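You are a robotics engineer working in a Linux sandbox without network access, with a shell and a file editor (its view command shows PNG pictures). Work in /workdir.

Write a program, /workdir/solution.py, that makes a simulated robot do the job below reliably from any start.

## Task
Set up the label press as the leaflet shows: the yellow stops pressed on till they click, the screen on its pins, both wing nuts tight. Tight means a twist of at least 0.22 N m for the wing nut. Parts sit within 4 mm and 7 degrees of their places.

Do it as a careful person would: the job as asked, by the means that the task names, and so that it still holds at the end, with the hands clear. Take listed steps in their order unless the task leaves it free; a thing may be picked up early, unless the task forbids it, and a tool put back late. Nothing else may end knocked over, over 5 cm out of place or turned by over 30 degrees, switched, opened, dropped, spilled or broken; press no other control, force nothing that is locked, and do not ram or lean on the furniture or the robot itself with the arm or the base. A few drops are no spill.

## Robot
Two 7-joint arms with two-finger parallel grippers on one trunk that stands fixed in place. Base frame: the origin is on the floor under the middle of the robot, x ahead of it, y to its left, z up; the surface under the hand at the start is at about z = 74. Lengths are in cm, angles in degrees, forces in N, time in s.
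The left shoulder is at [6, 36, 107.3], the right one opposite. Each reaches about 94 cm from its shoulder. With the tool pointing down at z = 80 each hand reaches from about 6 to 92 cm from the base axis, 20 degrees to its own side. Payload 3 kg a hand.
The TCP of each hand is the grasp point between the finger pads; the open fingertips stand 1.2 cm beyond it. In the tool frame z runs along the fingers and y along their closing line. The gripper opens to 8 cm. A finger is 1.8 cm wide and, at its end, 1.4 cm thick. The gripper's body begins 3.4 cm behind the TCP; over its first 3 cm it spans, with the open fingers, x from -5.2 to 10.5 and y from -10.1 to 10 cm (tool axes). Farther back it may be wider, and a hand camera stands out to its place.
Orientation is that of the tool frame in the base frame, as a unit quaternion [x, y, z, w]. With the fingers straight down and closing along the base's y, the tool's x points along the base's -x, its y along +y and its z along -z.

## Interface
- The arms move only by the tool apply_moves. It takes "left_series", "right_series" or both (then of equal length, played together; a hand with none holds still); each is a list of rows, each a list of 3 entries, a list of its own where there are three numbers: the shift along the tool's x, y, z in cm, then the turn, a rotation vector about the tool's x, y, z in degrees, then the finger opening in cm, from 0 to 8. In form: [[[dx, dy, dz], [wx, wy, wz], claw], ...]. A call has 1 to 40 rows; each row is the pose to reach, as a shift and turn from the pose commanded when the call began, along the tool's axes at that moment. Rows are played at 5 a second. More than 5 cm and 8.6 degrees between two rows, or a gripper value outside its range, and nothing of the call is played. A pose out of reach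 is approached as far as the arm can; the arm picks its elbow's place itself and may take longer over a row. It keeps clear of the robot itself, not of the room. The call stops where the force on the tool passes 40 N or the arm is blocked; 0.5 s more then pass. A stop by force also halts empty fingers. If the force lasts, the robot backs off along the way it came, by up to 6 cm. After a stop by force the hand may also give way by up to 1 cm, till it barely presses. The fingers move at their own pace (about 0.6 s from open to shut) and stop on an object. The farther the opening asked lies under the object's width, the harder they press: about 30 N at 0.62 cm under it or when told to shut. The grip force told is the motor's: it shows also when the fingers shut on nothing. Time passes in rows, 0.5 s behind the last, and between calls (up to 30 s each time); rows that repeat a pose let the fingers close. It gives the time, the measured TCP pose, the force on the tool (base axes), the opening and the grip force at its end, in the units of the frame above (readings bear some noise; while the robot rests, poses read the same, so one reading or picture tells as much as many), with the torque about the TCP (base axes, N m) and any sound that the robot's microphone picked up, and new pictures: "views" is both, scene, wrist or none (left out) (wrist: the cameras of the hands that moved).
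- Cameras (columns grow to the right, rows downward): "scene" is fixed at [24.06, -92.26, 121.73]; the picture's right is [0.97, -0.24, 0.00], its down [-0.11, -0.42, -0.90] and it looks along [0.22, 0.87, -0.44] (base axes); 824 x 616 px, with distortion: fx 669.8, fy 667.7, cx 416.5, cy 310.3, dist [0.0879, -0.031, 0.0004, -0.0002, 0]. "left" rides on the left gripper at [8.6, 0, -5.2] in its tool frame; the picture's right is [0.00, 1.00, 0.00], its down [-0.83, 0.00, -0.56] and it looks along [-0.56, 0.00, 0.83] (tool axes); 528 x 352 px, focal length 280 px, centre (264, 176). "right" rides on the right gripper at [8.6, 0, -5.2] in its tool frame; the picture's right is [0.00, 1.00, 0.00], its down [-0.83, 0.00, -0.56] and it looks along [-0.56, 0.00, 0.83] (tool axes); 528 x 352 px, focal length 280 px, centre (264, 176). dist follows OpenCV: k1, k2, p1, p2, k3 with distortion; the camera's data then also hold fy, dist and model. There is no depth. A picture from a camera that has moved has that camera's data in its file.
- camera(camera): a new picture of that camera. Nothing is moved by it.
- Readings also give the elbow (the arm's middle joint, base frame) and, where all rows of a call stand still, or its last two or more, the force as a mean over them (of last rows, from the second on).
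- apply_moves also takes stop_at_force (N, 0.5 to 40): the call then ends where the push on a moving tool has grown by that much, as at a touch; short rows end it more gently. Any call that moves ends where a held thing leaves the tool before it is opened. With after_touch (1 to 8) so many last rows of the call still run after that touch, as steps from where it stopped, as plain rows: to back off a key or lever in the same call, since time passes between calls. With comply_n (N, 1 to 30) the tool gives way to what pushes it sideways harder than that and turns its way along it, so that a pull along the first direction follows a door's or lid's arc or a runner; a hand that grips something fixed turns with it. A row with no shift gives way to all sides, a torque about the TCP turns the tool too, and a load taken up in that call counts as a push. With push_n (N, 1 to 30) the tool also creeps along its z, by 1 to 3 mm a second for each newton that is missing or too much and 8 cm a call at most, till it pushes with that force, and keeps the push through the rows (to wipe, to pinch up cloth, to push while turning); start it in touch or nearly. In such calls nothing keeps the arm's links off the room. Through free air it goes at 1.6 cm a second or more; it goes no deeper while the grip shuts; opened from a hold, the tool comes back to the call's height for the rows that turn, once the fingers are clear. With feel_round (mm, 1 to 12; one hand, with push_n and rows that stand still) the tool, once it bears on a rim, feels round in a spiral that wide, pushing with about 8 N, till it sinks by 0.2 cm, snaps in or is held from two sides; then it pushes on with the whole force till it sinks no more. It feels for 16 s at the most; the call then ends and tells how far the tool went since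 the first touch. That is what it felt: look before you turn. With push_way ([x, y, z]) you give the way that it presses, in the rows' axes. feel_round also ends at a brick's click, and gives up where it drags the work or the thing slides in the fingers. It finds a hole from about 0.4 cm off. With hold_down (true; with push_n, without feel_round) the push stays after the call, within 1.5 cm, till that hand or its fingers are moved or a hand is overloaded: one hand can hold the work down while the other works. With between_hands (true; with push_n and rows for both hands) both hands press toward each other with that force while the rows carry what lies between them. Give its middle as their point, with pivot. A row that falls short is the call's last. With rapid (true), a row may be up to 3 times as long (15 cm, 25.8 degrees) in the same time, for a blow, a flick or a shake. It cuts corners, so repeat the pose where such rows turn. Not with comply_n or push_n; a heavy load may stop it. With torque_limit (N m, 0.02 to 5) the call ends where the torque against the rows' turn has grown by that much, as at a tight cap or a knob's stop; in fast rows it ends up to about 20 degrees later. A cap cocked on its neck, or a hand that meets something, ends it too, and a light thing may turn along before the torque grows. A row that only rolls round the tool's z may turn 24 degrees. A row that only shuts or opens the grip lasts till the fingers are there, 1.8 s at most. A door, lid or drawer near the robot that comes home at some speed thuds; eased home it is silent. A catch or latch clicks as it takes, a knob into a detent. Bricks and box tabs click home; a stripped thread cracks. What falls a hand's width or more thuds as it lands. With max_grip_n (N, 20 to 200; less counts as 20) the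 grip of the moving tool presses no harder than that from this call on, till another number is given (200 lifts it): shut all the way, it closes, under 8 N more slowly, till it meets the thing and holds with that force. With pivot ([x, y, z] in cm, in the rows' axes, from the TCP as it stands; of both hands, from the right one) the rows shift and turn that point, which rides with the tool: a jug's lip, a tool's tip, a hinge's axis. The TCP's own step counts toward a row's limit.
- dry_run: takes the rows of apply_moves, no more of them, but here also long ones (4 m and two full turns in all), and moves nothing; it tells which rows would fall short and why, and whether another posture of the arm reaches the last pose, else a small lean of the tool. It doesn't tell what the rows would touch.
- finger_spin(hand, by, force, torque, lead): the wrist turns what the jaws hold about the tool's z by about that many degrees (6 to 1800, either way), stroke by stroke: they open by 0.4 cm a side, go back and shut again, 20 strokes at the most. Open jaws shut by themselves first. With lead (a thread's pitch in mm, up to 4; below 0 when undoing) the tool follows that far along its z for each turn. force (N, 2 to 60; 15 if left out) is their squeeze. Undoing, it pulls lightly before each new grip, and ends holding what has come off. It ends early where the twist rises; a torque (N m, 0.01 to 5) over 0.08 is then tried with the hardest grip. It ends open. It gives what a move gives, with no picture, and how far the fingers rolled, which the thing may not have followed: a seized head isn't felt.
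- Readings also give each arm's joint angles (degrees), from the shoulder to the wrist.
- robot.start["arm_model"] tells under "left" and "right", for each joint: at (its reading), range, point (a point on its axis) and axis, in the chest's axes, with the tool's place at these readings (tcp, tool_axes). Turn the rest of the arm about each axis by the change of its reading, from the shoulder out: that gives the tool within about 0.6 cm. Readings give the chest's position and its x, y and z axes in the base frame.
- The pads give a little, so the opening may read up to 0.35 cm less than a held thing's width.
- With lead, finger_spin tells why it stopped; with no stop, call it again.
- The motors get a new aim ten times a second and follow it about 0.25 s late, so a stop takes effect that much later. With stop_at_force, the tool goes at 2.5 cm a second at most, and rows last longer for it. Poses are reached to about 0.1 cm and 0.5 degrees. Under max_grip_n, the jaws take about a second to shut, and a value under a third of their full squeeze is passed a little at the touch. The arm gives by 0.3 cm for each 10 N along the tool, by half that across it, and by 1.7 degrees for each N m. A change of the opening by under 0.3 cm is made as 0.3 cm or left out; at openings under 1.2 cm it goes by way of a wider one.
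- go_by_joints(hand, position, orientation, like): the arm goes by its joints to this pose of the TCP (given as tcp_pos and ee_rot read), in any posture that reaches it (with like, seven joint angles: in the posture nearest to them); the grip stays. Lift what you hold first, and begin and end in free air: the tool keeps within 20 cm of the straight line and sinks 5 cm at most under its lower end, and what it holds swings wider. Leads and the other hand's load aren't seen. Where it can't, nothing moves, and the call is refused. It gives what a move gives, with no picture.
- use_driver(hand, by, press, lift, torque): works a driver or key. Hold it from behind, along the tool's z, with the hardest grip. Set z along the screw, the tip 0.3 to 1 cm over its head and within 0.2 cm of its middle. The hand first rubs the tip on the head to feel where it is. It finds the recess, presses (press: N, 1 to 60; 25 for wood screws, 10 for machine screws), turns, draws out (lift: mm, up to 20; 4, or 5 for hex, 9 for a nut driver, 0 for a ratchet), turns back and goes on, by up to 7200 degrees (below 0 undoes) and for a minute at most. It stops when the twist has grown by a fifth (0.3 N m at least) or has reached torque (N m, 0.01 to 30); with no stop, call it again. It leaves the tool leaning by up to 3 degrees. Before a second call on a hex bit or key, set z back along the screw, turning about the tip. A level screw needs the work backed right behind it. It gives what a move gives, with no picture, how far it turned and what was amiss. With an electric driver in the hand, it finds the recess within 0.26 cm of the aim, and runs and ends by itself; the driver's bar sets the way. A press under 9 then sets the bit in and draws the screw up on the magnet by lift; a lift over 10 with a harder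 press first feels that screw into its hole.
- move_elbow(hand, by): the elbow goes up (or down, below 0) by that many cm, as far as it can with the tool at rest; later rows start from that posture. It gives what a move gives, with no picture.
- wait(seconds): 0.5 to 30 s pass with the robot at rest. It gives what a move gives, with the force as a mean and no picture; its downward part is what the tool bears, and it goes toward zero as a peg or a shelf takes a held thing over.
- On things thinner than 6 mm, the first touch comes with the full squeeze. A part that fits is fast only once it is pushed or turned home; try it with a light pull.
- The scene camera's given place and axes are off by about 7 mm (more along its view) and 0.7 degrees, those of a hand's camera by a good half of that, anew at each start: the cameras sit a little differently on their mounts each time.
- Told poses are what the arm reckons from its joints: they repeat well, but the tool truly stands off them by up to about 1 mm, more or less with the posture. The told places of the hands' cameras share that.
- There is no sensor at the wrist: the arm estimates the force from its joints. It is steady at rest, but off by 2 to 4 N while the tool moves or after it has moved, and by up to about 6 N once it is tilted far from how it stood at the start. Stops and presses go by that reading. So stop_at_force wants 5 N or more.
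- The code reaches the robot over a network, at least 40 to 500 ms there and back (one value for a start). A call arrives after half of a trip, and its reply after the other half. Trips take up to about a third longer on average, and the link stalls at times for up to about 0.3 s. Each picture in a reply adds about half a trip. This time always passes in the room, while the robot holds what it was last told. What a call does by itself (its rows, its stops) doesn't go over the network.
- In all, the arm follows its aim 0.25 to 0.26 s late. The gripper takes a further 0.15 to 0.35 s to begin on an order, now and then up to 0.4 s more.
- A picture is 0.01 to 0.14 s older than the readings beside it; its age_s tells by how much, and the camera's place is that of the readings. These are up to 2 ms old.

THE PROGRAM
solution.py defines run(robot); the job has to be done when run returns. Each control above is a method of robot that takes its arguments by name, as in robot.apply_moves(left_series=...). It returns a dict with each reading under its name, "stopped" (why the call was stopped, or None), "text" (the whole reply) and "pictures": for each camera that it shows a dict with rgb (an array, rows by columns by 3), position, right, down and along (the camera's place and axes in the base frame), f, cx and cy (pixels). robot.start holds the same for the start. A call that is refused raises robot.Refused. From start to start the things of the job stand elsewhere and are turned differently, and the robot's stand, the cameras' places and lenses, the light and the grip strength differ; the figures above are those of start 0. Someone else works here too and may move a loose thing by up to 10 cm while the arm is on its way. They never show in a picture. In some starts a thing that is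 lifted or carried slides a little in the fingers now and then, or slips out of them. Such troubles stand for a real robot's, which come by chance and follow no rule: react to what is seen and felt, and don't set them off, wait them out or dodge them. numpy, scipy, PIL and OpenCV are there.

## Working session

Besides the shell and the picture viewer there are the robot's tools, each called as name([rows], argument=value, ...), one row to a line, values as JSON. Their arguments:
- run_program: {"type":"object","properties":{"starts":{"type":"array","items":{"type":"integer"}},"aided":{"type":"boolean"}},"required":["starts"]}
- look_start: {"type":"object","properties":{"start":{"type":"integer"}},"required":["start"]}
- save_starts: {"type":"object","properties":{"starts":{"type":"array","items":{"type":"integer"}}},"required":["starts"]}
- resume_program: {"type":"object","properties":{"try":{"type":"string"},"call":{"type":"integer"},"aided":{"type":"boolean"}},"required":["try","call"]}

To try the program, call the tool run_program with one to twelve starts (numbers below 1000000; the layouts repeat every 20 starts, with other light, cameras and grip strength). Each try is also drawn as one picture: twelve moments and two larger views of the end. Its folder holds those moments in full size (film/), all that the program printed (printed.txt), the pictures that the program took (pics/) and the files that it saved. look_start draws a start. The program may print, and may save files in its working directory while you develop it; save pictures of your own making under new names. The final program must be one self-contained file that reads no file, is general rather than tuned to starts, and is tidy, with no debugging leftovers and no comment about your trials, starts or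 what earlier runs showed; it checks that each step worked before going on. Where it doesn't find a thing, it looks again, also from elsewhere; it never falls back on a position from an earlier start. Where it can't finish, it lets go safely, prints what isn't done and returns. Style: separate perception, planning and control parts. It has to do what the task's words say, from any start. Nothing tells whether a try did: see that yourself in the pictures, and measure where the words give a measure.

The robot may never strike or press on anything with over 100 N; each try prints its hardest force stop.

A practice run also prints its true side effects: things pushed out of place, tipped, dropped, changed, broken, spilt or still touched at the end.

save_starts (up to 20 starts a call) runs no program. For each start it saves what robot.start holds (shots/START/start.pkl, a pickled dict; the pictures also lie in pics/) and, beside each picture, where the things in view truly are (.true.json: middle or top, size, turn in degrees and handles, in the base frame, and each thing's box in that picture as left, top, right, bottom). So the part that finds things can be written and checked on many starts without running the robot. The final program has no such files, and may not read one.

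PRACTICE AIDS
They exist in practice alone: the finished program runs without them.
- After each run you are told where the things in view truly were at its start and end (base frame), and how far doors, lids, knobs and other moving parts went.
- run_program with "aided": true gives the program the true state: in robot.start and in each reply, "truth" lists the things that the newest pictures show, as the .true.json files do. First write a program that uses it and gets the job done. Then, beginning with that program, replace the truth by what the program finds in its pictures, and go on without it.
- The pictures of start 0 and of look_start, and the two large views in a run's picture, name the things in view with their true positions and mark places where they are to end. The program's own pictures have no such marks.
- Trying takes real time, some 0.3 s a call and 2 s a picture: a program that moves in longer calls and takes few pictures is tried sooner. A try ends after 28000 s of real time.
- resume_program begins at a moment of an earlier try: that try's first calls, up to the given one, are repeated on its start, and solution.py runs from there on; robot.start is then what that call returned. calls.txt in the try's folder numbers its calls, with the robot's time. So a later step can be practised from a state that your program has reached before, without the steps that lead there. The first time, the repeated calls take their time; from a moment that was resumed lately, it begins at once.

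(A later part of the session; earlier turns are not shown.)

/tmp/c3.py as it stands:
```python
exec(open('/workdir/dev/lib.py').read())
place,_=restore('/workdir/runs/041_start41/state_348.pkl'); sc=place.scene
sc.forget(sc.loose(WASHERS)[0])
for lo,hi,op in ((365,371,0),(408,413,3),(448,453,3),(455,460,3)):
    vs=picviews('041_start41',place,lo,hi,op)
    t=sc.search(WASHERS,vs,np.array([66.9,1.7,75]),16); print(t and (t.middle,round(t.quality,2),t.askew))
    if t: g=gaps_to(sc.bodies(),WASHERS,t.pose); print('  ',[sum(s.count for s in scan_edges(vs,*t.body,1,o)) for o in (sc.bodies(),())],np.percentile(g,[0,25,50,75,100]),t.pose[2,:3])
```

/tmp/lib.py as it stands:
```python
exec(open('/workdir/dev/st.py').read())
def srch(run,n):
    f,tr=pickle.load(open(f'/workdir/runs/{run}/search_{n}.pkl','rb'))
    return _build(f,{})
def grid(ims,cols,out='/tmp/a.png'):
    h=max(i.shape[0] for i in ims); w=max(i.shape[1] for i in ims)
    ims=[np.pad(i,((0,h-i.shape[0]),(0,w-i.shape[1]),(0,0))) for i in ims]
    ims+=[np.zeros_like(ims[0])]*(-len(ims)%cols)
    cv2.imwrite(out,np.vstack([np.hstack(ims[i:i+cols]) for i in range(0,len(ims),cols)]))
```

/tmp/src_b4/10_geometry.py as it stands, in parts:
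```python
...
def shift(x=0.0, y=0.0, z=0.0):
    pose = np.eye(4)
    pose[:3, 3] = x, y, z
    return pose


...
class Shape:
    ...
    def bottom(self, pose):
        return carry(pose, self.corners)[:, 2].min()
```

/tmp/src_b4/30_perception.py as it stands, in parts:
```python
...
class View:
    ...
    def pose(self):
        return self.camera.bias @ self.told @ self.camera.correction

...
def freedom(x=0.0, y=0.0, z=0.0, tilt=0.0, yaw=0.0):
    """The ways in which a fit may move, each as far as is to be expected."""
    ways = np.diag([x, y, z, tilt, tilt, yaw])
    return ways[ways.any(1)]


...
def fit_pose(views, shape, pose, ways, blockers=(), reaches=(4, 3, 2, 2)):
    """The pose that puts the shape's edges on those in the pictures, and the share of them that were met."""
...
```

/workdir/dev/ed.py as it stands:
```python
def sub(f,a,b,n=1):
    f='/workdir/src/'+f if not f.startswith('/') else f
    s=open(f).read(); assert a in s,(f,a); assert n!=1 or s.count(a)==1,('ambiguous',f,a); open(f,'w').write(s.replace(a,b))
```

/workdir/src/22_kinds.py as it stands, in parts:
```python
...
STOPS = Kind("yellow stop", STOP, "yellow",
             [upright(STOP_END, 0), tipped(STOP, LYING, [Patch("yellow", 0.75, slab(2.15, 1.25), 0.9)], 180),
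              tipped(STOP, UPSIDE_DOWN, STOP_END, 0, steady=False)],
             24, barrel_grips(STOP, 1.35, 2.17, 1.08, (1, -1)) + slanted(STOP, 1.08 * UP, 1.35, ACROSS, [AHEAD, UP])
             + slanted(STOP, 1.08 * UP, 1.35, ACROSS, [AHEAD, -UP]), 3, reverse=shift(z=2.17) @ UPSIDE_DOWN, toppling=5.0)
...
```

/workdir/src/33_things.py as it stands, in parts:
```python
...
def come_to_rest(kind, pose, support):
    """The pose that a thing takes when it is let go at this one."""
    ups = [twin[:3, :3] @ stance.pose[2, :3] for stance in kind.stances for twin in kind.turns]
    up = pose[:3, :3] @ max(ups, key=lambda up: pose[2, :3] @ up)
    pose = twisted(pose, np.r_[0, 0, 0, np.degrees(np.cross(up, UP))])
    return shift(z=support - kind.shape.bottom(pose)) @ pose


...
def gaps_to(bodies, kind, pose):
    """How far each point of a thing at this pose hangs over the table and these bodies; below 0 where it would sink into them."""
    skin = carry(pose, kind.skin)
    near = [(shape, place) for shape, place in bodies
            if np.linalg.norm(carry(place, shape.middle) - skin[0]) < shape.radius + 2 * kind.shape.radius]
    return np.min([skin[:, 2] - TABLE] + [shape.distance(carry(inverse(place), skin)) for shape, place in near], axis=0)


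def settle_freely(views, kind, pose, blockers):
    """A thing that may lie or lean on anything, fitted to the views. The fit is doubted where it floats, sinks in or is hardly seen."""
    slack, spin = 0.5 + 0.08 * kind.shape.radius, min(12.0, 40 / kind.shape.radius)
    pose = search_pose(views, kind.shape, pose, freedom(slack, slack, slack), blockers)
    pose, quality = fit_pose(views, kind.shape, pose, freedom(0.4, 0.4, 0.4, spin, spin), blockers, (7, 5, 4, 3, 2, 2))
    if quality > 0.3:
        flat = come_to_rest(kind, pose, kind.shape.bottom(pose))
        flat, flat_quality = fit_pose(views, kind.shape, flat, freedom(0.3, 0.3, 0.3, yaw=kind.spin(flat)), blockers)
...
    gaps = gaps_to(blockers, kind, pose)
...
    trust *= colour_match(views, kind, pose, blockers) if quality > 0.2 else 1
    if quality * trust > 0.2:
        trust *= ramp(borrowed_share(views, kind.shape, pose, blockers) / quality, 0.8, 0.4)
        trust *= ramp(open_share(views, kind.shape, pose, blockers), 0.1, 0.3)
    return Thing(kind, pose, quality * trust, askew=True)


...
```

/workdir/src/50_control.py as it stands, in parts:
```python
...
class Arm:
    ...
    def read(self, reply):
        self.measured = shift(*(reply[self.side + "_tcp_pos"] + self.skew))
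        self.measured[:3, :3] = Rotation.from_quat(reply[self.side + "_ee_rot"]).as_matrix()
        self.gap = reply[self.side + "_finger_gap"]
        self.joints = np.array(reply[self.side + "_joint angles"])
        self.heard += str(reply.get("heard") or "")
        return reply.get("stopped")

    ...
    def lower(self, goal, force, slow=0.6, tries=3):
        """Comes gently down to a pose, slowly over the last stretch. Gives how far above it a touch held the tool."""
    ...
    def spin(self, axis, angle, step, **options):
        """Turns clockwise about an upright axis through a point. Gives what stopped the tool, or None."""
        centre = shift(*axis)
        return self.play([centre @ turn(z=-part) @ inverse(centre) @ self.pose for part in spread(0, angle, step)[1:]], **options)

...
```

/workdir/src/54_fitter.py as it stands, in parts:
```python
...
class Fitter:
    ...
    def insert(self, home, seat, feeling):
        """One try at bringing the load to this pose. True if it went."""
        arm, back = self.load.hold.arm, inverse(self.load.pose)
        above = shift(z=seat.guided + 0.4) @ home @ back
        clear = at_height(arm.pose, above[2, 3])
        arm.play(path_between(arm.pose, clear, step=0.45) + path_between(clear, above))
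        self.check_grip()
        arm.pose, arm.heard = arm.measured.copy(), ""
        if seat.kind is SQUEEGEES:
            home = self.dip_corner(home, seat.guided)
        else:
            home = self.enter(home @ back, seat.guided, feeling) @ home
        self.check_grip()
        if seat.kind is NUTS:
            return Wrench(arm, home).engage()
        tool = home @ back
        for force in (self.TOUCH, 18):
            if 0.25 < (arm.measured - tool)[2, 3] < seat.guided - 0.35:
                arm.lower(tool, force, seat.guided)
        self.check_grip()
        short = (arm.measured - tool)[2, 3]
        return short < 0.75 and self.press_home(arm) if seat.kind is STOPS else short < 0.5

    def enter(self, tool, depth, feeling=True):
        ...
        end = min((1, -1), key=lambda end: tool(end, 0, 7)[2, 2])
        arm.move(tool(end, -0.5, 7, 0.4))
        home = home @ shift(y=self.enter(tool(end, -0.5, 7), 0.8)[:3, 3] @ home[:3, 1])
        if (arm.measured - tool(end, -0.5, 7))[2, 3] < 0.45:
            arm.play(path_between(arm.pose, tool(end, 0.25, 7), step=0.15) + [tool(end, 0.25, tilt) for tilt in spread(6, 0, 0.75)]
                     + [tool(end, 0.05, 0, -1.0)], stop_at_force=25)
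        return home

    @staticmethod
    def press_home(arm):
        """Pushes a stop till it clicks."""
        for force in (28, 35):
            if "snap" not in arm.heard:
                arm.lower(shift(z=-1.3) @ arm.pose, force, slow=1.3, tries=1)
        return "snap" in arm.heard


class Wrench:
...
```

```bash
cd /workdir; cat > /tmp/e7.py <<'E'
exec(open('/workdir/dev/ed.py').read())
sub('33_things.py','''        flat = come_to_rest(kind, pose, kind.shape.bottom(pose))
        flat, flat_quality = fit_pose(views, kind.shape, flat, freedom(0.3, 0.3, 0.3, yaw=kind.spin(flat)), blockers)
''','''        flat = come_to_rest(kind, pose, kind.shape.bottom(pose) + 0.6)
        flat = shift(z=-gaps_to(blockers, kind, flat).min()) @ flat
        flat, flat_quality = fit_pose(views, kind.shape, flat, freedom(0.3, 0.3, 0.05, yaw=kind.spin(flat)), blockers)
''')
sub('54_fitter.py','''        return short < 0.75 and self.press_home(arm) if seat.kind is STOPS else short < 0.5
''','''        if seat.kind is not STOPS:
            return short < 0.5
        for force in (28, 35):
            if short < 0.75 and "snap" not in arm.heard:
                arm.lower(shift(z=-1.3) @ arm.pose, force, slow=1.3, tries=1)
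        return "snap" in arm.heard
''')
sub('54_fitter.py','''
    @staticmethod
    def press_home(arm):
        """Pushes a stop till it clicks."""
        for force in (28, 35):
            if "snap" not in arm.heard:
                arm.lower(shift(z=-1.3) @ arm.pose, force, slow=1.3, tries=1)
        return "snap" in arm.heard
''','')
sub('54_fitter.py','''"""One try at bringing the load to this pose. True if it went."""''','''"""One try at bringing the load to this pose. True if it went; a stop is pushed till it clicks."""''')
E
python3 /tmp/e7.py; python3 /tmp/c3.py; ls runs/042_start41/pics | grep png | head -40 | tr '\n' ' '
```

```text
(array([66.77, -0.31, 80.7 ]), np.float64(0.57), True)
   [168, 168] [0.15 0.19 0.3  0.41 0.41] [0. 0. 1.]
(array([66.74, -0.36, 80.68]), np.float64(0.83), True)
   [168, 168] [0.17 0.17 0.28 0.39 0.39] [0. 0. 1.]
(array([66.75, -0.4 , 80.68]), np.float64(0.58), True)
   [250, 250] [0.17 0.17 0.28 0.39 0.39] [0. 0. 1.]
(array([66.85, -8.04, 80.94]), np.float64(0.2), True)
   [163, 165] [-0.18  0.11  0.32  0.55  0.77] [0.15 0.54 0.82]
398_right.png 400_right.png 402_right.png 404_right.png 407_right.png 409_right.png 411_right.png 415_right.png 418_right.png 420_right.png 422_right.png 424_right.png 427_left.png 429_left.png 431_left.png 433_left.png 435_left.png 440_left.png 442_left.png 444_left.png 446_left.png 457_left.png 459_left.png 461_left.png 464_right.png 467_right.png 469_right.png 471_right.png 474_left.png 476_left.png 481_left.png 489_left.png 491_left.png 496_left.png 498_left.png 500_left.png 506_left.png 
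```

```bash
cd /workdir && ls && ls dev src && wc -l src/*.py && cat src/33_things.py
```

```text
dev
pics
runs
shots
solution.py
src
start0
dev:
__pycache__
bench.py
build.py
calib.pkl
ed.py
edge0.py
ev.sh
explore_lib.py
fit_press.py
fit_press2.py
handeye.py
harness.py
lib.py
load.py
mode.txt
mont.py
offplan.py
prep.py
regress.py
resume.txt
show.sh
st.py
tri.py
x_drag.py
x_drop.py
x_feel.py
x_hand.py
x_joint.py
x_lost.py
x_nut.py
x_reach.py
x_roll.py
x_run.py
x_seat.py
x_survey.py

src:
00_head.py
10_geometry.py
20_kit.py
22_kinds.py
24_seats.py
30_perception.py
32_detection.py
33_things.py
34_calibration.py
35_scene.py
36_in_hand.py
40_planning.py
42_planner.py
44_routes.py
50_control.py
52_job.py
54_fitter.py
58_run.py
    16 src/00_head.py
   185 src/10_geometry.py
    83 src/20_kit.py
   181 src/22_kinds.py
    23 src/24_seats.py
   210 src/30_perception.py
    98 src/32_detection.py
   143 src/33_things.py
    40 src/34_calibration.py
   166 src/35_scene.py
    24 src/36_in_hand.py
   104 src/40_planning.py
   373 src/42_planner.py
    38 src/44_routes.py
   155 src/50_control.py
   173 src/52_job.py
   329 src/54_fitter.py
    18 src/58_run.py
  2359 total


@dataclass(eq=False)
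class Thing:
    kind: Kind
    pose: np.ndarray
    quality: float = 0.0
    certainty: float = 0.0
    seat: Seat = None
    askew: bool = False
    parked: bool = False

    @property
    def body(self):
        return self.kind.shape, self.pose

    @property
    def middle(self):
        return carry(self.pose, self.kind.shape.middle)

    @property
    def rolls(self):
        """The poses to which it may roll, the level one first."""
        roll = wrap(heading(self.pose[2]), 180)
        if self.askew or not self.kind.rock or abs(self.pose[2, 2]) > 0.2 or abs(roll) > 1.5 * self.kind.rock:
            return [self.pose]
        return [self.pose @ turn(z=roll + angle) for angle in (0, self.kind.rock, -self.kind.rock)]

    @property
    def level(self):
        return self.rolls[0]


def come_to_rest(kind, pose, support):
    """The pose that a thing takes when it is let go at this one."""
    ups = [twin[:3, :3] @ stance.pose[2, :3] for stance in kind.stances for twin in kind.turns]
    up = pose[:3, :3] @ max(ups, key=lambda up: pose[2, :3] @ up)
    pose = twisted(pose, np.r_[0, 0, 0, np.degrees(np.cross(up, UP))])
    return shift(z=support - kind.shape.bottom(pose)) @ pose


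def views_of(views, point, count):
    """The views that show this point most finely."""
    ranked = []
    for view in views:
        pixel, depth = view.project(point)
        if view.shows(pixel, depth, 8) and not view.finger_cover[int(pixel[1]), int(pixel[0])]:
            ranked.append((np.linalg.norm(point - view.pose[:3, 3]), view))
    return [view for _, view in sorted(ranked, key=lambda entry: entry[0])[:count]]


def open_share(views, shape, pose, blockers):
    """How much of a shape's outline is not covered by other things."""
    shown, whole = [sum(scan.count for scan in scan_edges(views, shape, pose, 1, others)) for others in (blockers, ())]
    return shown / whole if whole else 1.0


def is_hidden(views, thing, blockers):
    return open_share(views, *thing.body, blockers) < 0.3


def colour_match(views, kind, pose, blockers):
    """1 where enough of the thing's outline is filled with its colour, 0 where next to none is."""
    shown = total = 0.0
    for view in views:
        inside = view.cover(kind.shape, pose) & ~view.finger_cover
        for shape, place in blockers:
            if inside.any() and shape.hides(carry(inverse(place) @ pose, [kind.shape.middle]), carry(inverse(place), view.pose[:3, 3]))[0]:
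                inside &= ~view.cover(shape, place)
        shown, total = shown + view.masks[kind.colour][inside].sum(dtype=float), total + inside.sum()
    return ramp(shown / max(total, 1), 0.1, 0.55)


def settle(views, thing, blockers, slack, doubt=1.0):
    """The thing, shifted and turned on its support to fit the views. A wrong colour lowers its quality by the doubt at most."""
    kind, spin, options = thing.kind, thing.kind.spin(thing.pose), []
    for guess in thing.rolls:
        guess = search_pose(views, kind.shape, guess, freedom(slack, slack, yaw=spin), blockers)
        pose, quality = fit_pose(views, kind.shape, guess, freedom(0.3, 0.3, yaw=spin), blockers, (3, 2, 2))
        options.append(replace(thing, pose=pose, quality=max(quality - doubt, quality * colour_match(views, kind, pose, blockers))))
    return max(options, key=lambda option: option.quality)


def gaps_to(bodies, kind, pose):
    """How far each point of a thing at this pose hangs over the table and these bodies; below 0 where it would sink into them."""
    skin = carry(pose, kind.skin)
    near = [(shape, place) for shape, place in bodies
            if np.linalg.norm(carry(place, shape.middle) - skin[0]) < shape.radius + 2 * kind.shape.radius]
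    return np.min([skin[:, 2] - TABLE] + [shape.distance(carry(inverse(place), skin)) for shape, place in near], axis=0)


def settle_freely(views, kind, pose, blockers):
    """A thing that may lie or lean on anything, fitted to the views. The fit is doubted where it floats, sinks in or is hardly seen."""
    slack, spin = 0.5 + 0.08 * kind.shape.radius, min(12.0, 40 / kind.shape.radius)
    pose = search_pose(views, kind.shape, pose, freedom(slack, slack, slack), blockers)
    pose, quality = fit_pose(views, kind.shape, pose, freedom(0.4, 0.4, 0.4, spin, spin), blockers, (7, 5, 4, 3, 2, 2))
    if quality > 0.3:
        flat = come_to_rest(kind, pose, kind.shape.bottom(pose) + 0.6)
        flat = shift(z=-gaps_to(blockers, kind, flat).min()) @ flat
        flat, flat_quality = fit_pose(views, kind.shape, flat, freedom(0.3, 0.3, 0.05, yaw=kind.spin(flat)), blockers)
        pose, quality = (flat, flat_quality) if flat_quality > quality - 0.2 / kind.shape.radius else (pose, quality)
    gaps = gaps_to(blockers, kind, pose)
    trust = ramp(abs(gaps.min()), 0.7, 0.25) * ramp(np.mean(gaps < -0.05), 0.65, 0.4)
    trust *= colour_match(views, kind, pose, blockers) if quality > 0.2 else 1
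    if quality * trust > 0.2:
        trust *= ramp(borrowed_share(views, kind.shape, pose, blockers) / quality, 0.8, 0.4)
        trust *= ramp(open_share(views, kind.shape, pose, blockers), 0.1, 0.3)
    return Thing(kind, pose, quality * trust, askew=True)


def tumble(views, thing, blockers):
    """The best fit of a thing, tried at leans all round its pose."""
    views, centre = views_of(views, thing.middle, 4), shift(*thing.middle)
    leans = np.vstack([(0, 0), circle(12.0, 6), circle(28.0, 10)])
    return max((settle_freely(views, thing.kind, centre @ turn(*lean) @ inverse(centre) @ thing.pose, blockers) for lean in leans),
               key=lambda option: option.quality)


def likely_poses(chart, kind, support, count):
    """Where the chart has this kind's colours, for each of its stances: (score, pose)."""
    for stance in kind.stances:
        yaws = np.arange(-stance.span / 2, stance.span / 2, min(20, 60 // kind.shape.radius)) if stance.span else [0]
        for score, place in chart.find(stance.patches, support, yaws, 0.9 * kind.shape.radius, count):
            yield score, place @ stance.pose


def find_things(chart, kind, supports, blockers, count):
    """What the chart offers of this kind, the likeliest first. One that fits badly may be leaning on something."""
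    found = []
    for score, pose in itertools.chain(*[likely_poses(chart, kind, support, count + 2) for support in supports]):
        thing = settle(views_of(chart.views, pose[:3, 3], 4), Thing(kind, pose), blockers, chart.cell + 0.15)
        thing.quality *= np.sqrt(min(1.0, 1.25 * score))
        found.append(thing)
    best = []
    for thing in sorted(found, key=lambda thing: -thing.quality):
        if all(np.linalg.norm(thing.middle - other.middle) > 0.9 * kind.shape.radius for other in best):
            best.append(thing)
    for rank, thing in enumerate(best[:count]):
        if kind.grips and thing.quality < (0.65 if kind.shape.radius > 4 else 0.3):
            leaning_thing = tumble(chart.views, thing, blockers)
            if leaning_thing.quality > max(0.5, thing.quality + 0.15):
                best[rank] = leaning_thing
    return best
```

```bash
cd /workdir && cat /tmp/c3.py; cat dev/build.py; cat dev/resume.txt; cat dev/ev.sh
```

```text
exec(open('/workdir/dev/lib.py').read())
place,_=restore('/workdir/runs/041_start41/state_348.pkl'); sc=place.scene
sc.forget(sc.loose(WASHERS)[0])
for lo,hi,op in ((365,371,0),(408,413,3),(448,453,3),(455,460,3)):
    vs=picviews('041_start41',place,lo,hi,op)
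    t=sc.search(WASHERS,vs,np.array([66.9,1.7,75]),16); print(t and (t.middle,round(t.quality,2),t.askew))
    if t: g=gaps_to(sc.bodies(),WASHERS,t.pose); print('  ',[sum(s.count for s in scan_edges(vs,*t.body,1,o)) for o in (sc.bodies(),())],np.percentile(g,[0,25,50,75,100]),t.pose[2,:3])
import glob,sys
def source(): return ''.join(open(f).read() for f in sorted(glob.glob('/workdir/src/*.py')))
if __name__=='__main__':
    s=source().rstrip()+'\n'
    for extra in sys.argv[1:]: s+='\n\n'+open(extra).read()
    open('/workdir/solution.py','w').write(s)
/workdir/runs/041_start41/state_348.pkl
#!/bin/bash
# notable events of a run
for f in runs/$1*/dev.txt; do echo "## $f"; grep -E "DROPPED|DRAG|search |FELT|SETBACK|MISSED|SLID|VETO|FELL|FAILED|look_near|overlook|NONE|ROUGH| ! " $f | grep -v "recover SETBACK\|None snap\|torque grew\|as much as was\|advance SETBACK" | cut -c1-${2:-170} | head -${3:-30}; done
```

```bash
cd /workdir && cat src/00_head.py src/10_geometry.py src/20_kit.py src/22_kinds.py src/24_seats.py
```

```text
"""Sets up the label press as its leaflet shows.

Lengths are in cm, angles in degrees, forces in N. Poses are 4 x 4 matrices.
The file has five parts: geometry, the kit's dimensions, perception, planning and control.
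"""
import itertools
from contextlib import contextmanager, suppress
from dataclasses import dataclass, field, replace
from functools import cached_property, lru_cache

import cv2
import numpy as np
from scipy import ndimage
from scipy.optimize import least_squares
from scipy.spatial.transform import Rotation


# ======================================================================================
# Geometry
# ======================================================================================

AHEAD, ACROSS, UP = np.eye(3)


def shift(x=0.0, y=0.0, z=0.0):
    pose = np.eye(4)
    pose[:3, 3] = x, y, z
    return pose


def turn(x=0.0, y=0.0, z=0.0):
    """The pose that turns by this rotation vector."""
    pose = np.eye(4)
    pose[:3, :3] = cv2.Rodrigues(np.radians([float(x), float(y), float(z)]))[0]
    return pose


def flat_pose(x, y, z, yaw=0.0):
    return shift(x, y, z) @ turn(z=yaw)


def inverse(pose):
    result = np.eye(4)
    result[:3, :3] = pose[:3, :3].T
    result[:3, 3] = -pose[:3, :3].T @ pose[:3, 3]
    return result


def carry(pose, points):
    return np.asarray(points, float) @ pose[:3, :3].T + pose[:3, 3]


def rotation_vector(pose):
    return Rotation.from_matrix(pose[:3, :3]).as_rotvec(degrees=True)


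def heading(vector):
    return np.degrees(np.arctan2(vector[1], vector[0]))


def wrap(angle, period=360.0):
    return (angle + period / 2) % period - period / 2


def unit(vector):
    return vector / np.linalg.norm(vector, axis=-1, keepdims=True)


def circle(radius, count):
    angles = np.linspace(0, 2 * np.pi, count, endpoint=False)
    return radius * np.c_[np.cos(angles), np.sin(angles)]


def spread(start, end, spacing):
    """Even steps from start to end, none longer than the spacing."""
    return np.linspace(start, end, max(1, int(np.ceil(np.linalg.norm(np.subtract(end, start)) / spacing))) + 1)


def line_samples(start, end, spacing):
    """Points along a line, clear of its ends, with their directions."""
    count = int(np.clip(np.linalg.norm(end - start) / spacing + 0.37, 3, 24))
    steps = (np.arange(count)[:, None] + 0.75) / (count + 0.5)
    return np.c_[start + steps * (end - start), np.tile(unit(end - start), (count, 1))]


def ring_samples(x, y, z, radius, spacing):
    """Points round a level circle, with their directions."""
    way = circle(1.0, int(np.clip(2 * np.pi * radius / spacing + 0.37, 12, 48)))
    level = np.zeros(len(way))
    return np.c_[way * radius + (x, y), level + z, -way[:, 1], way[:, 0], level]


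class Prism:
    """A convex, anticlockwise polygon drawn out along the z axis of its own frame."""

    def __init__(self, polygon, low, high, frame=np.eye(4)):
        self.polygon, self.low, self.high, self.frame = np.array(polygon, float), low, high, frame
        sides = unit(np.roll(self.polygon, -1, axis=0) - self.polygon)
        outward = np.c_[sides[:, 1], -sides[:, 0]]
        normals = np.vstack([np.c_[outward, np.zeros(len(sides))], UP, -UP])
        offsets = np.r_[(outward * self.polygon).sum(1), high, -low]
        self.normals = normals @ frame[:3, :3].T
        self.offsets = offsets + self.normals @ frame[:3, 3]
        self.corners = carry(frame, [(x, y, z) for z in (low, high) for x, y in self.polygon])

    def distance(self, points):
        """Signed distance, never more than the true one."""
        return (points @ self.normals.T - self.offsets).max(-1)

    def hides(self, points, eye):
        """Which points lie behind or inside the prism for this eye."""
        depth = points @ self.normals.T - self.offsets + 0.015
        rate = (eye - points) @ self.normals.T
        crossing = -depth / np.where(np.abs(rate) < 1e-9, 1e-9, rate)
        enters = np.where(rate < 0, crossing, 0).max(1)
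        leaves = np.where(rate >= 0, crossing, 1).min(1)
        return np.maximum(enters, 0) < leaves

    def outline(self, eye, spacing):
        count = len(self.polygon)
        bottom, top = self.corners[:count], self.corners[count:]
        pairs = [*zip(bottom, np.roll(bottom, -1, axis=0)), *zip(top, np.roll(top, -1, axis=0))]
        if count == 4:
            pairs += zip(bottom, top)
        return np.vstack([line_samples(a, b, spacing) for a, b in pairs])

    def skin(self, spacing):
        """Points all over the surface."""
        ring = np.vstack([spread(a, b, spacing)[:-1] for a, b in zip(self.polygon, np.roll(self.polygon, -1, axis=0))])
        grid = np.array(list(itertools.product(*map(spread, ring.min(0), ring.max(0), [spacing] * 2))))
        sides = carry(self.frame, [(x, y, z) for z in spread(self.low, self.high, spacing) for x, y in ring])
        ends = carry(self.frame, [(x, y, z) for z in (self.low, self.high) for x, y in grid])
        return np.vstack([sides, ends[self.distance(ends) < 1e-6]])


class Cylinder(Prism):
    """Upright, with its lower and upper rims bevelled."""

    def __init__(self, x, y, radius, low, high, bevels=(0.0, 0.0)):
        super().__init__(circle(radius, 16) + (x, y), low, high)
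        self.centre, self.radius = np.array([x, y]), radius
        self.wall = low + bevels[0], high - bevels[1]
        self.rings = [(z, radius) for z in self.wall]
        sides, offsets = self.normals[:16], self.offsets[:16]
        for bevel, end, way in zip(bevels, (low, high), (-1, 1)):
            if bevel:
                self.rings.append((end, radius - bevel))
                self.normals = np.vstack([self.normals, (sides + way * UP) / np.sqrt(2)])
                self.offsets = np.r_[self.offsets, (offsets + way * end - bevel) / np.sqrt(2)]

    def outline(self, eye, spacing):
        parts = [ring_samples(*self.centre, z, radius, spacing) for z, radius in self.rings]
        away = eye[:2] - self.centre
        aside = np.arccos(min(1.0, self.radius / (np.linalg.norm(away) + 1e-9)))
        for angle in np.arctan2(away[1], away[0]) + np.array([aside, -aside]):
            foot = self.centre + self.radius * np.array([np.cos(angle), np.sin(angle)])
            parts.append(line_samples(np.r_[foot, self.wall[0]], np.r_[foot, self.wall[1]], spacing))
        return np.vstack(parts)


def rectangle(xs, ys):
    (x0, x1), (y0, y1) = sorted(xs), sorted(ys)
    return np.array([(x0, y0), (x1, y0), (x1, y1), (x0, y1)], float)


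def box(xs, ys, zs):
    return Prism(rectangle(xs, ys), *zs)


class Shape:
    """Solids, the rims (x, y, z, radius) of their holes, and the hollows that other things can stand in."""

    def __init__(self, solids, rims=(), spacing=0.3, hollows=()):
        self.solids, self.rims, self.spacing, self.hollows = list(solids), list(rims), spacing, hollows
        self.corners = np.vstack([solid.corners for solid in self.solids])
        self.middle = (self.corners.min(0) + self.corners.max(0)) / 2
        self.radius = np.linalg.norm(self.corners - self.middle, axis=1).max()

    def outline(self, eye):
        """Points on the edges, each with its direction."""
        return np.vstack([solid.outline(eye, self.spacing) for solid in self.solids]
                         + [ring_samples(*rim, self.spacing / 2) for rim in self.rims])

    def hides(self, points, eye):
        rays = points - eye
        nearest = np.clip(rays @ (self.middle - eye) / (rays ** 2).sum(1), 0, 1)[:, None] * rays + eye
        hidden = np.linalg.norm(nearest - self.middle, axis=1) < self.radius
        if hidden.any():
            hidden[hidden] = np.any([solid.hides(points[hidden], eye) for solid in self.solids], axis=0)
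        return hidden

    def distance(self, points):
        solid = np.min([solid.distance(points) for solid in self.solids], axis=0)
        return np.max([solid] + [-hollow.distance(points) for hollow in self.hollows], axis=0)

    def skin(self, spacing):
        return np.vstack([solid.skin(spacing) for solid in self.solids])

    def bottom(self, pose):
        return carry(pose, self.corners)[:, 2].min()


# ======================================================================================
# The hand and the kit
# ======================================================================================

TABLE = 74.0
DOWN = turn(y=180)
MOUNT = shift(8.62, 0, -5.25) @ turn(y=-34.3) @ turn(z=90)
SIDEWAYS = turn(x=90)
FINGERTIP = 1.2


def fingers(opening, margin=0.0):
    """Both fingers in the tool frame."""
    solids = []
    for frame in (turn(z=90) @ SIDEWAYS, turn(z=-90) @ SIDEWAYS):
        inner = opening / 2 - margin
        outer = opening / 2 + 1.4 + margin
        tip = [(inner, -0.8), (outer, -0.8), (outer, FINGERTIP + margin), (inner, FINGERTIP + margin)]
        shank = [(inner + 0.9, -4.2), (outer + 1.25, -4.2), (outer + 0.05, -0.6), (inner + 0.3, -0.6)]
        solids += [Prism(tip, -0.9 - margin, 0.9 + margin, frame), Prism(shank, -1.05 - margin, 1.05 + margin, frame)]
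    return Shape(solids)


HAND = Shape([box((-2.0, 2.0), (-10.2, 10.2), (-12.5, -3.45)), box((-5.2, -2.0), (-1.6, 1.6), (-8.3, -4.55)),
              Prism([(7.5, -6.35), (9.3, -8.4), (11.2, -7.0), (9.7, -4.95)], -1.35, 1.35, SIDEWAYS),
              Prism([(2.0, -10.5), (8.5, -7.8), (8.1, -6.8), (2.0, -9.3)], -0.6, 0.6, SIDEWAYS)])
WRIST = Shape([Cylinder(0, 0, 3.4, -11.2, -9), Cylinder(0, 0, 4.7, -30, -11.2), box((-2, 2), (-10, 10), (-16, -12.5))])


# The press's frame lies on the table under the platen's middle; x points to the hinge.
BOARD_TOP, LEDGE_TOP, RAIL_TOP, TAIL_TOP = 1.5, 3.8, 5.8, 4.6
PIN_TOP, LEDGE_PIN_TOP, STUD_TOP, POST_TOP, RING_TOP, SLOT_TOP = 2.6, 5.0, 7.3, 8.0, 2.7, 4.0
STOP_PINS = [(3.0, 3.7), (-3.0, 3.7), (-5.3, 0.0)]
PLATEN_PINS = [(2.5, 0.0), (-2.5, 0.0)]
REST_PINS = [(-8.0, 5.0), (-8.0, -5.0)]
LEDGE_PINS = [(8.0, 3.5), (8.0, -3.5)]
STUDS = [(10.0, 5.0), (10.0, -5.0)]
POST, RING, SLOT = (16.6, 0.0), (-1.0, 12.0), (-1.0, -12.5)
CHAMFER = 0.14

PRESS = Shape(
    [box((-10.46, 14.76), (-15.4, 15.4), (0, BOARD_TOP)),
     box((9.07, 13.97), (-8.19, 8.19), (3.3, RAIL_TOP - 0.06)),
     box((7.0, 9.07), (-8.19, 8.19), (3.33, LEDGE_TOP - 0.03)),
     box((13.97, 18.95), (-2.37, 2.37), (4.1, TAIL_TOP)),
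     box((-6.37, 4.37), (-14.08, -10.92), (BOARD_TOP, SLOT_TOP - 0.06)),
     box((-5.6, 3.6), (-12.93, -12.07), (BOARD_TOP, SLOT_TOP - 0.06)),
     Cylinder(*RING, 2.93, BOARD_TOP, RING_TOP - 0.05),
     Cylinder(*POST, 0.39, TAIL_TOP, POST_TOP - CHAMFER)]
    + [box((12.0, 14.54), (8.56 * side, 9.85 * side), (BOARD_TOP, 5.46)) for side in (1, -1)]
    + [Cylinder(*pin, 0.33, BOARD_TOP, PIN_TOP - CHAMFER) for pin in STOP_PINS + PLATEN_PINS + REST_PINS]
    + [Cylinder(*pin, 0.28, LEDGE_TOP, LEDGE_PIN_TOP - CHAMFER) for pin in LEDGE_PINS]
    + [Cylinder(*stud, 0.29, RAIL_TOP, STUD_TOP - CHAMFER) for stud in STUDS],
    [(*RING, RING_TOP - 0.05, 2.58)] + [(x, y, BOARD_TOP, 0.4) for x in (-9.3, 13.6) for y in (-14.32, 14.32)],
    0.8, [box((-5.6, 3.6), (-12.93, -12.07), (BOARD_TOP, 9)), Cylinder(*RING, 2.58, BOARD_TOP, 9)])


# A part's frame lies under its middle as it stands when fitted.
STOP = Shape([Cylinder(0, 0, 0.68, 0, 2.17, (0, 0.11))], [(0, 0, 0, 0.36)], 0.2)
PLATEN = Shape([box((-4.5, 4.5), (-2.9, 2.9), (0, 2))], [(*pin, 2, 0.4) for pin in PLATEN_PINS], 0.5)
REST = Shape([Cylinder(0, 0, 1.09, 0, 2.3, (0.12, 0.16))], [(0, 0, 2.3, 0.43)])
SCREEN = Shape([box((7 * side, 9 * side), (-7.5, 7.5), (0, 2)) for side in (1, -1)]
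               + [box((-7, 7), (5.5 * side, 7.5 * side), (0, 2)) for side in (1, -1)]
               + [box((-7, 7), (-5.5, 5.5), (0, 0.05))], [(*pin, 2, 0.38) for pin in LEDGE_PINS], 0.7)
BAR = Shape([box((-2.4, 2.4), (-7, 7), (0, 0.6))], [(0, y, 0.6, 0.38) for _, y in STUDS], 0.5)
WASHER = Shape([Cylinder(0, 0, 1.09, 0, 0.22)], [(0, 0, 0.22, 0.38)], 0.2)
WING = [(0.7, 0.32), (1.2, 0.38), (1.97, 1.15), (1.92, 1.9), (1.6, 2.1), (1.25, 1.98), (0.7, 1.15)]
NUT = Shape([Cylinder(0, 0, 0.75, 0, 1.18)] + [Prism(WING, -0.18, 0.18, turn(z=yaw) @ SIDEWAYS) for yaw in (90, -90)],
            [(0, 0, z, 0.32) for z in (0, 1.18)], 0.2)
WEIGHT = Shape([Cylinder(0, 0, 2.2, 0, 1.2)], [(0, 0, 1.2, 0.5)])
POT = Shape([Cylinder(0, 0, 2.5, 0, 4.7), Cylinder(0, 0, 2.6, 4.7, 5.65)])
SQUEEGEE = Shape([box((-4.5, 4.5), (-0.9, 0.9), (2.4, 6.05)), box((-4.5, 4.5), (-0.35, 0.35), (0, 2.4))], spacing=0.5)

# Things that are only in the way.
TRAY_FLOOR, TRAY_TOP = 0.4, 1.2
TRAY = Shape([box((-12.8, 12.8), (-2.4, 2.4), (0, TRAY_FLOOR))]
             + [box((-13, 13), (1.12 * side, 1.88 * side), (TRAY_FLOOR, TRAY_TOP)) for side in (1, -1)],
             spacing=0.7, hollows=[box((-14, 14), (-1.35, 1.35), (TRAY_FLOOR, 9))])
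BLOCK = Shape([box((-5.4, 5.4), (-2.8, 2.8), (0, 0.3)), box((-5.4, 5.4), (-1.6, 1.6), (0.3, 3.05)),
               box((-4.6, 4.6), (-0.43, 0.43), (0.3, 3.05))], spacing=0.5, hollows=[box((-4.6, 4.6), (-0.43, 0.43), (0, 9))])
LEAFLET = Shape([Prism([(0, 0), (0.4, 0), (14.4, 26.3), (14.0, 26.5)], -21, 21, SIDEWAYS), box((0.4, 19.3), (-21, 21), (0, 0.1))],
                spacing=1.5)


# ---- How each kind of thing looks, rests and can be held ----

@dataclass
class Patch:
    """A level face of one colour, at some height over the thing's support. A halo round it lacks that colour."""
    colour: str
    height: float
    polygon: np.ndarray
    halo: float = 0.0


@dataclass
class Stance:
    """A way of resting: the thing's pose over a spot on its support, its look from above, and the span of headings to try."""
    pose: np.ndarray
    patches: list
    span: float
    steady: bool = True


@dataclass
class Grip:
    """The tool's pose in the thing's frame, and the width between the fingers."""
    pose: np.ndarray
    width: float
    cost: float = 0.0
    rough: bool = False


@dataclass(eq=False)
class Kind:
    """Twins are the turns about its axis that leave a thing the same. Only its holes tell it from its reverse.

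    Rock is how far it can roll to either side where it lies. Let go at a lean within its tipping, it falls onto its base,
    and within its toppling onto its side.
    """
    name: str
    shape: Shape
    colour: str
    stances: list
    twins: int = 1
    grips: list = field(default_factory=list)
    count: int = 1
    supports: tuple = (0.0,)
    reverse: np.ndarray = None
    rock: float = 0.0
    tipping: float = 5.0
    toppling: float = 0.0

    def __post_init__(self):
        self.turns = np.array([turn(z=360 * step / self.twins) for step in range(self.twins)])
        outline, grips = self.shape.outline(np.zeros(3))[:, :3], []
        for grip in self.grips:
            known = any(np.abs(self.turns @ other.pose - grip.pose).max((1, 2)).min() < 1e-3 for other in grips)
            if not known and HAND.distance(carry(inverse(grip.pose), outline)).min() > 0.3:
                grips.append(grip)
        self.grips, self.skin = grips, self.shape.skin(max(0.2, self.shape.radius / 20))

    def spin(self, pose):
        """How far the heading of a thing at this pose may be mistaken; 0 if it has none."""
        return 0.0 if self.twins > 2 and abs(pose[2, 2]) > 0.9 else min(12.0, 30 / self.shape.radius)


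def slab(length, width):
    return rectangle((-length / 2, length / 2), (-width / 2, width / 2))


def upright(patches, span, steady=True):
    return Stance(np.eye(4), patches, span, steady)


def tipped(shape, rotation, patches, span, steady=True):
    corners = carry(rotation, shape.corners)
    middle = (corners.min(0) + corners.max(0)) / 2
    return Stance(shift(-middle[0], -middle[1], -corners[:, 2].min()) @ rotation, patches, span, steady)


def grip_along(point, width, axis, back, cost):
    """The fingers close along the axis at this point; the hand lies toward back."""
    pose = shift(*point)
    pose[:3, :3] = np.c_[np.cross(axis, -back), axis, -back]
    return Grip(pose, width, cost)


def straight(points, width, axis=ACROSS, back=UP, cost=0.0):
    return [grip_along(point, width, side * axis, back, cost) for point in points for side in (1, -1)]


def leaning(grips):
    """These grips, and each with the hand leaning either way for places that are hard to reach."""
    tip = shift(z=FINGERTIP)
    return grips + [Grip(grip.pose @ shift(z=-0.3) @ tip @ turn(y=angle) @ inverse(tip), grip.width, grip.cost + 8)
                    for grip in grips for angle in (20, -20)]


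def slanted(shape, point, width, axis, ups):
    """Grips that serve two stances, a quarter turn apart, with the hand leaning either way."""
    grips = []
    for (first, second), (angle, heights) in itertools.product(itertools.permutations(ups), [(52, (1.58, 1.8)), (58, (1.8, 1.62))]):
        lifts = [max(0, height - ((point - shape.corners) @ up).max()) * up for up, height in zip((first, second), heights)]
        back = np.cos(np.radians(angle)) * first + np.sin(np.radians(angle)) * second
        side = np.sign(np.cross(axis, -back) @ first)
        grips.append(grip_along(point + sum(lifts), width, side * axis, back, 3.0))
    return grips


def barrel_grips(shape, width, length, height, ends, winged=False):
    """Grips on a thing that stands on one of its ends or lies on its side. The tips of lying wings are only taken from straight above."""
    middle, lying = shape.middle, max(0, FINGERTIP + 0.12 - np.abs(shape.corners[:, 0]).max())
    grips = straight([(lying, 0, height)], width, back=AHEAD)
    grips = (grips if winged else leaning(grips)) + leaning(straight([(lying, 0, length / 2)], length, UP, AHEAD, 3))
    grips += straight([(lying, 0, height + 0.7 * end) for end in ends], width, back=AHEAD, cost=6)
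    grips += straight([(lying, aside, length / 2) for aside in (0.45, -0.45)], length, UP, AHEAD, 8)
    for end in ends:
        grips += leaning(straight([middle + 0.85 * end * UP], width, back=end * UP))
        grips += straight([middle + 1.5 * end * UP], width, back=end * UP, cost=5)
    return grips


LYING, ON_WINGS, UPSIDE_DOWN = turn(y=90), turn(y=122), turn(y=180)
NUT_OUTLINE = np.array([(-1.05, 0.75), (-0.7, 1.15), (0.1, 1.95), (0.9, 1.9), (1.0, 1.3), (0.1, 0.7)])
NUT_OUTLINE = np.vstack([NUT_OUTLINE, NUT_OUTLINE[::-1] * (1, -1)])
STOP_END = [Patch("yellow", height, circle(0.62, 16), 0.9) for height in (0.3, 2.0)]
SCREEN_FRAME = np.vstack([slab(18, 15), slab(18, 15)[:1], slab(14, 11)[:1], slab(14, 11)[::-1]])

STOPS = Kind("yellow stop", STOP, "yellow",
             [upright(STOP_END, 0), tipped(STOP, LYING, [Patch("yellow", 0.75, slab(2.15, 1.25), 0.9)], 180),
              tipped(STOP, UPSIDE_DOWN, STOP_END, 0, steady=False)],
             24, barrel_grips(STOP, 1.35, 2.17, 1.08, (1, -1)) + slanted(STOP, 1.08 * UP, 1.35, ACROSS, [AHEAD, UP])
             + slanted(STOP, 1.08 * UP, 1.35, ACROSS, [AHEAD, -UP]), 3, reverse=shift(z=2.17) @ UPSIDE_DOWN, toppling=5.0)
PLATENS = Kind("platen", PLATEN, "pale", [upright([Patch("pale", 2, slab(9, 5.8), 2), Patch("other", 0, slab(9, 5.8), 2)], 180)],
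               2, leaning(straight([(0, 0, 1.9)], 5.8) + straight([(2.5, 0, 1.9), (-2.5, 0, 1.9)], 5.8, cost=6)))
RESTS = Kind("rubber rest", REST, "dark",
             [upright([Patch("dark", height, circle(1.08, 16), 1.2) for height in (0.1, 2.27)], 0),
              tipped(REST, LYING, [Patch("dark", 1.2, slab(2.3, 2.1), 1.2)], 180)],
             24, barrel_grips(REST, 2.18, 2.27, 1.13, (1,)) + slanted(REST, 1.13 * UP, 2.18, ACROSS, [AHEAD, UP]), 2)
SCREENS = Kind("screen", SCREEN, "other", [upright([Patch("green", 0, slab(12, 9), 2), Patch("wood", 2, SCREEN_FRAME, 2)], 180)],
               1, straight([(0, 6.5, 1.9), (0, -6.5, 1.9)], 2.0) + straight([(-8, 0, 1.9), (8, 0, 1.9)], 2.0, AHEAD, cost=12),
               reverse=turn(z=180))
BARS = Kind("clamp bar", BAR, "pale", [upright([Patch("pale", 0.6, slab(4.8, 14), 2)], 180)],
            2, [grip for aside in (0, 2.5, -2.5, 5, -5) for grip in straight([(0, aside, FINGERTIP + 0.12)], 4.8, AHEAD, cost=2 * abs(aside))],
            supports=(TRAY_TOP, 0.0))
WASHERS = Kind("washer", WASHER, "pale", [upright([Patch("pale", 0.22, circle(1.08, 16), 0.9)], 0)],
               4, [grip for aside in (0, 0.35, -0.35, 0.65, -0.65) for grip in straight([(aside, 0, FINGERTIP + 0.04)], 2.18, cost=25 * abs(aside))],
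               2, supports=(TRAY_TOP, TRAY_FLOOR, 0.0))
NUTS = Kind("wing nut", NUT, "brass",
            [upright([Patch("brass", 1.3, slab(0.9, 3.8), 0.9)], 180), tipped(NUT, LYING, [Patch("brass", 0.85, NUT_OUTLINE, 0.8)], 360),
             tipped(NUT, ON_WINGS, [Patch("brass", 0.8, NUT_OUTLINE, 0.8)], 360, steady=False),
             tipped(NUT, UPSIDE_DOWN, [Patch("brass", 0.8, slab(0.9, 3.8), 0.9), Patch("brass", 2.1, circle(0.75, 16))], 180, steady=False)],
            2, barrel_grips(NUT, 3.95, 1.5, 1.5, (1,), winged=True) + straight([(0.5, 0, 0.45)], 3.95, back=-UP, cost=4)
            + straight([1.5 * UP + ON_WINGS[2, :3]], 3.95, back=ON_WINGS[2, :3], cost=4),
            2, rock=17.0, tipping=32.0, toppling=43.0)
WEIGHTS = Kind("counterweight", WEIGHT, "dark", [upright([Patch("dark", height, circle(2.2, 24), 1.5) for height in (0.1, 1.2)], 0)],
               24, leaning(straight([(0, 0, FINGERTIP + 0.2)], 4.4)), 2)
POTS = Kind("ink pot", POT, "other",
            [upright([Patch("red", 5.65, circle(2.6, 24), 1.5), Patch("other", 0, circle(2.4, 24))], 0),
             tipped(POT, LYING, [Patch("red", 4.2, rectangle((1.8, 2.9), (-2, 2)), 1.5), Patch("other", 3, slab(5.6, 5), 1.5)], 360)],
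            24, leaning(straight([(0, 0, 5.4)], 5.2) + straight([(0, 0, 3.0)], 5.0, back=AHEAD))
            + slanted(POT, np.array([0.2, 0, 4.15]), 5.2, ACROSS, [AHEAD, UP]))
SQUEEGEES = Kind(
    "squeegee", SQUEEGEE, "other",
    [upright([Patch("wood", 5.9, slab(9, 1.7), 2), Patch("wood", 3, slab(9, 1.7), 2)], 180, steady=False),
     tipped(SQUEEGEE, SIDEWAYS, [Patch("wood", 1.7, rectangle((-4.5, 4.5), (-3, 0.6)), 1.5),
                                 Patch("green", 1.2, rectangle((-4.5, 4.5), (0.7, 3)), 1.5)], 360),
     tipped(SQUEEGEE, LYING, [Patch("wood", 9, rectangle((-0.6, 3), (-0.9, 0.9)), 1.5),
                              Patch("green", 9, rectangle((-3, -0.7), (-0.35, 0.35)), 1.0)], 360)],
    2, leaning(straight([(0, 0, 5.4)], 1.8)) + straight([(x, 0.45, 3.02) for x in (0, 2.5, -2.5)], 6.05, UP, ACROSS)
    + straight([(3.5, 0, 4.2)], 1.8, ACROSS, AHEAD)
    + slanted(SQUEEGEE, np.array([2.6, 0, 4.3]), 1.8, ACROSS, [UP, AHEAD])
    + [grip for side in (1, -1) for grip in slanted(SQUEEGEE, np.array([2.2, 0, 3.02]), 6.05, UP, [side * ACROSS, AHEAD])])

PRESSES = Kind("press", PRESS, "other", [upright([Patch("red", RAIL_TOP, rectangle((8.5, 14), (-8.2, 8.2))),
                                                  Patch("wood", BOARD_TOP, rectangle((-10.4, 6), (-15.4, 15.4)), 2)], 120)])
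LEAFLETS = Kind("leaflet", LEAFLET, "other", [upright([Patch("other", 0, rectangle((0, 2), (-21, 21))),
                                                       Patch("table", 0, rectangle((-2, 0), (-21, 21)))]
                                                      + [Patch("other", 0, rectangle((0, 1.5), (15 * side, 21 * side)), 3)
                                                         for side in (1, -1)], 90)])
TRAYS = Kind("tray", TRAY, "other", [upright([Patch("other", 0.8, slab(26, 4.6), 1.5)], 180)])
BLOCKS = Kind("slotted block", BLOCK, "wood", [upright([Patch("wood", 0.3, slab(10.8, 5.6), 1.5), Patch("wood", 3, slab(10.8, 3.2))], 180)])


# ---- Where the parts go, in the leaflet's order ----

@dataclass
class Seat:
    """A part's pose on the press. Over the last stretch of its way down it is guided by a pin or a wall."""
    kind: Kind
    pose: np.ndarray
    guided: float


BAR_TOP = RAIL_TOP + 0.6
WASHER_TOP = BAR_TOP + 0.22
SEATS = (
    [Seat(STOPS, shift(*pin, BOARD_TOP), PIN_TOP - BOARD_TOP) for pin in STOP_PINS]
    + [Seat(PLATENS, shift(0.02, -0.02, BOARD_TOP), STOP.corners[:, 2].max())]
    + [Seat(RESTS, shift(*pin, BOARD_TOP), PIN_TOP - BOARD_TOP) for pin in REST_PINS]
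    + [Seat(SCREENS, shift(-0.05, 0, LEDGE_TOP), RAIL_TOP - LEDGE_TOP), Seat(BARS, shift(STUDS[0][0], 0, RAIL_TOP), STUD_TOP - RAIL_TOP)]
    + [Seat(WASHERS, shift(*stud, BAR_TOP), STUD_TOP - BAR_TOP) for stud in STUDS]
    + [Seat(NUTS, shift(*stud, WASHER_TOP), STUD_TOP - WASHER_TOP) for stud in STUDS]
    + [Seat(WEIGHTS, shift(*POST, height), POST_TOP - height) for height in (TAIL_TOP, TAIL_TOP + 1.2)]
    + [Seat(POTS, shift(*RING, BOARD_TOP), RING_TOP - BOARD_TOP), Seat(SQUEEGEES, shift(*SLOT, BOARD_TOP), SLOT_TOP - BOARD_TOP)])
```

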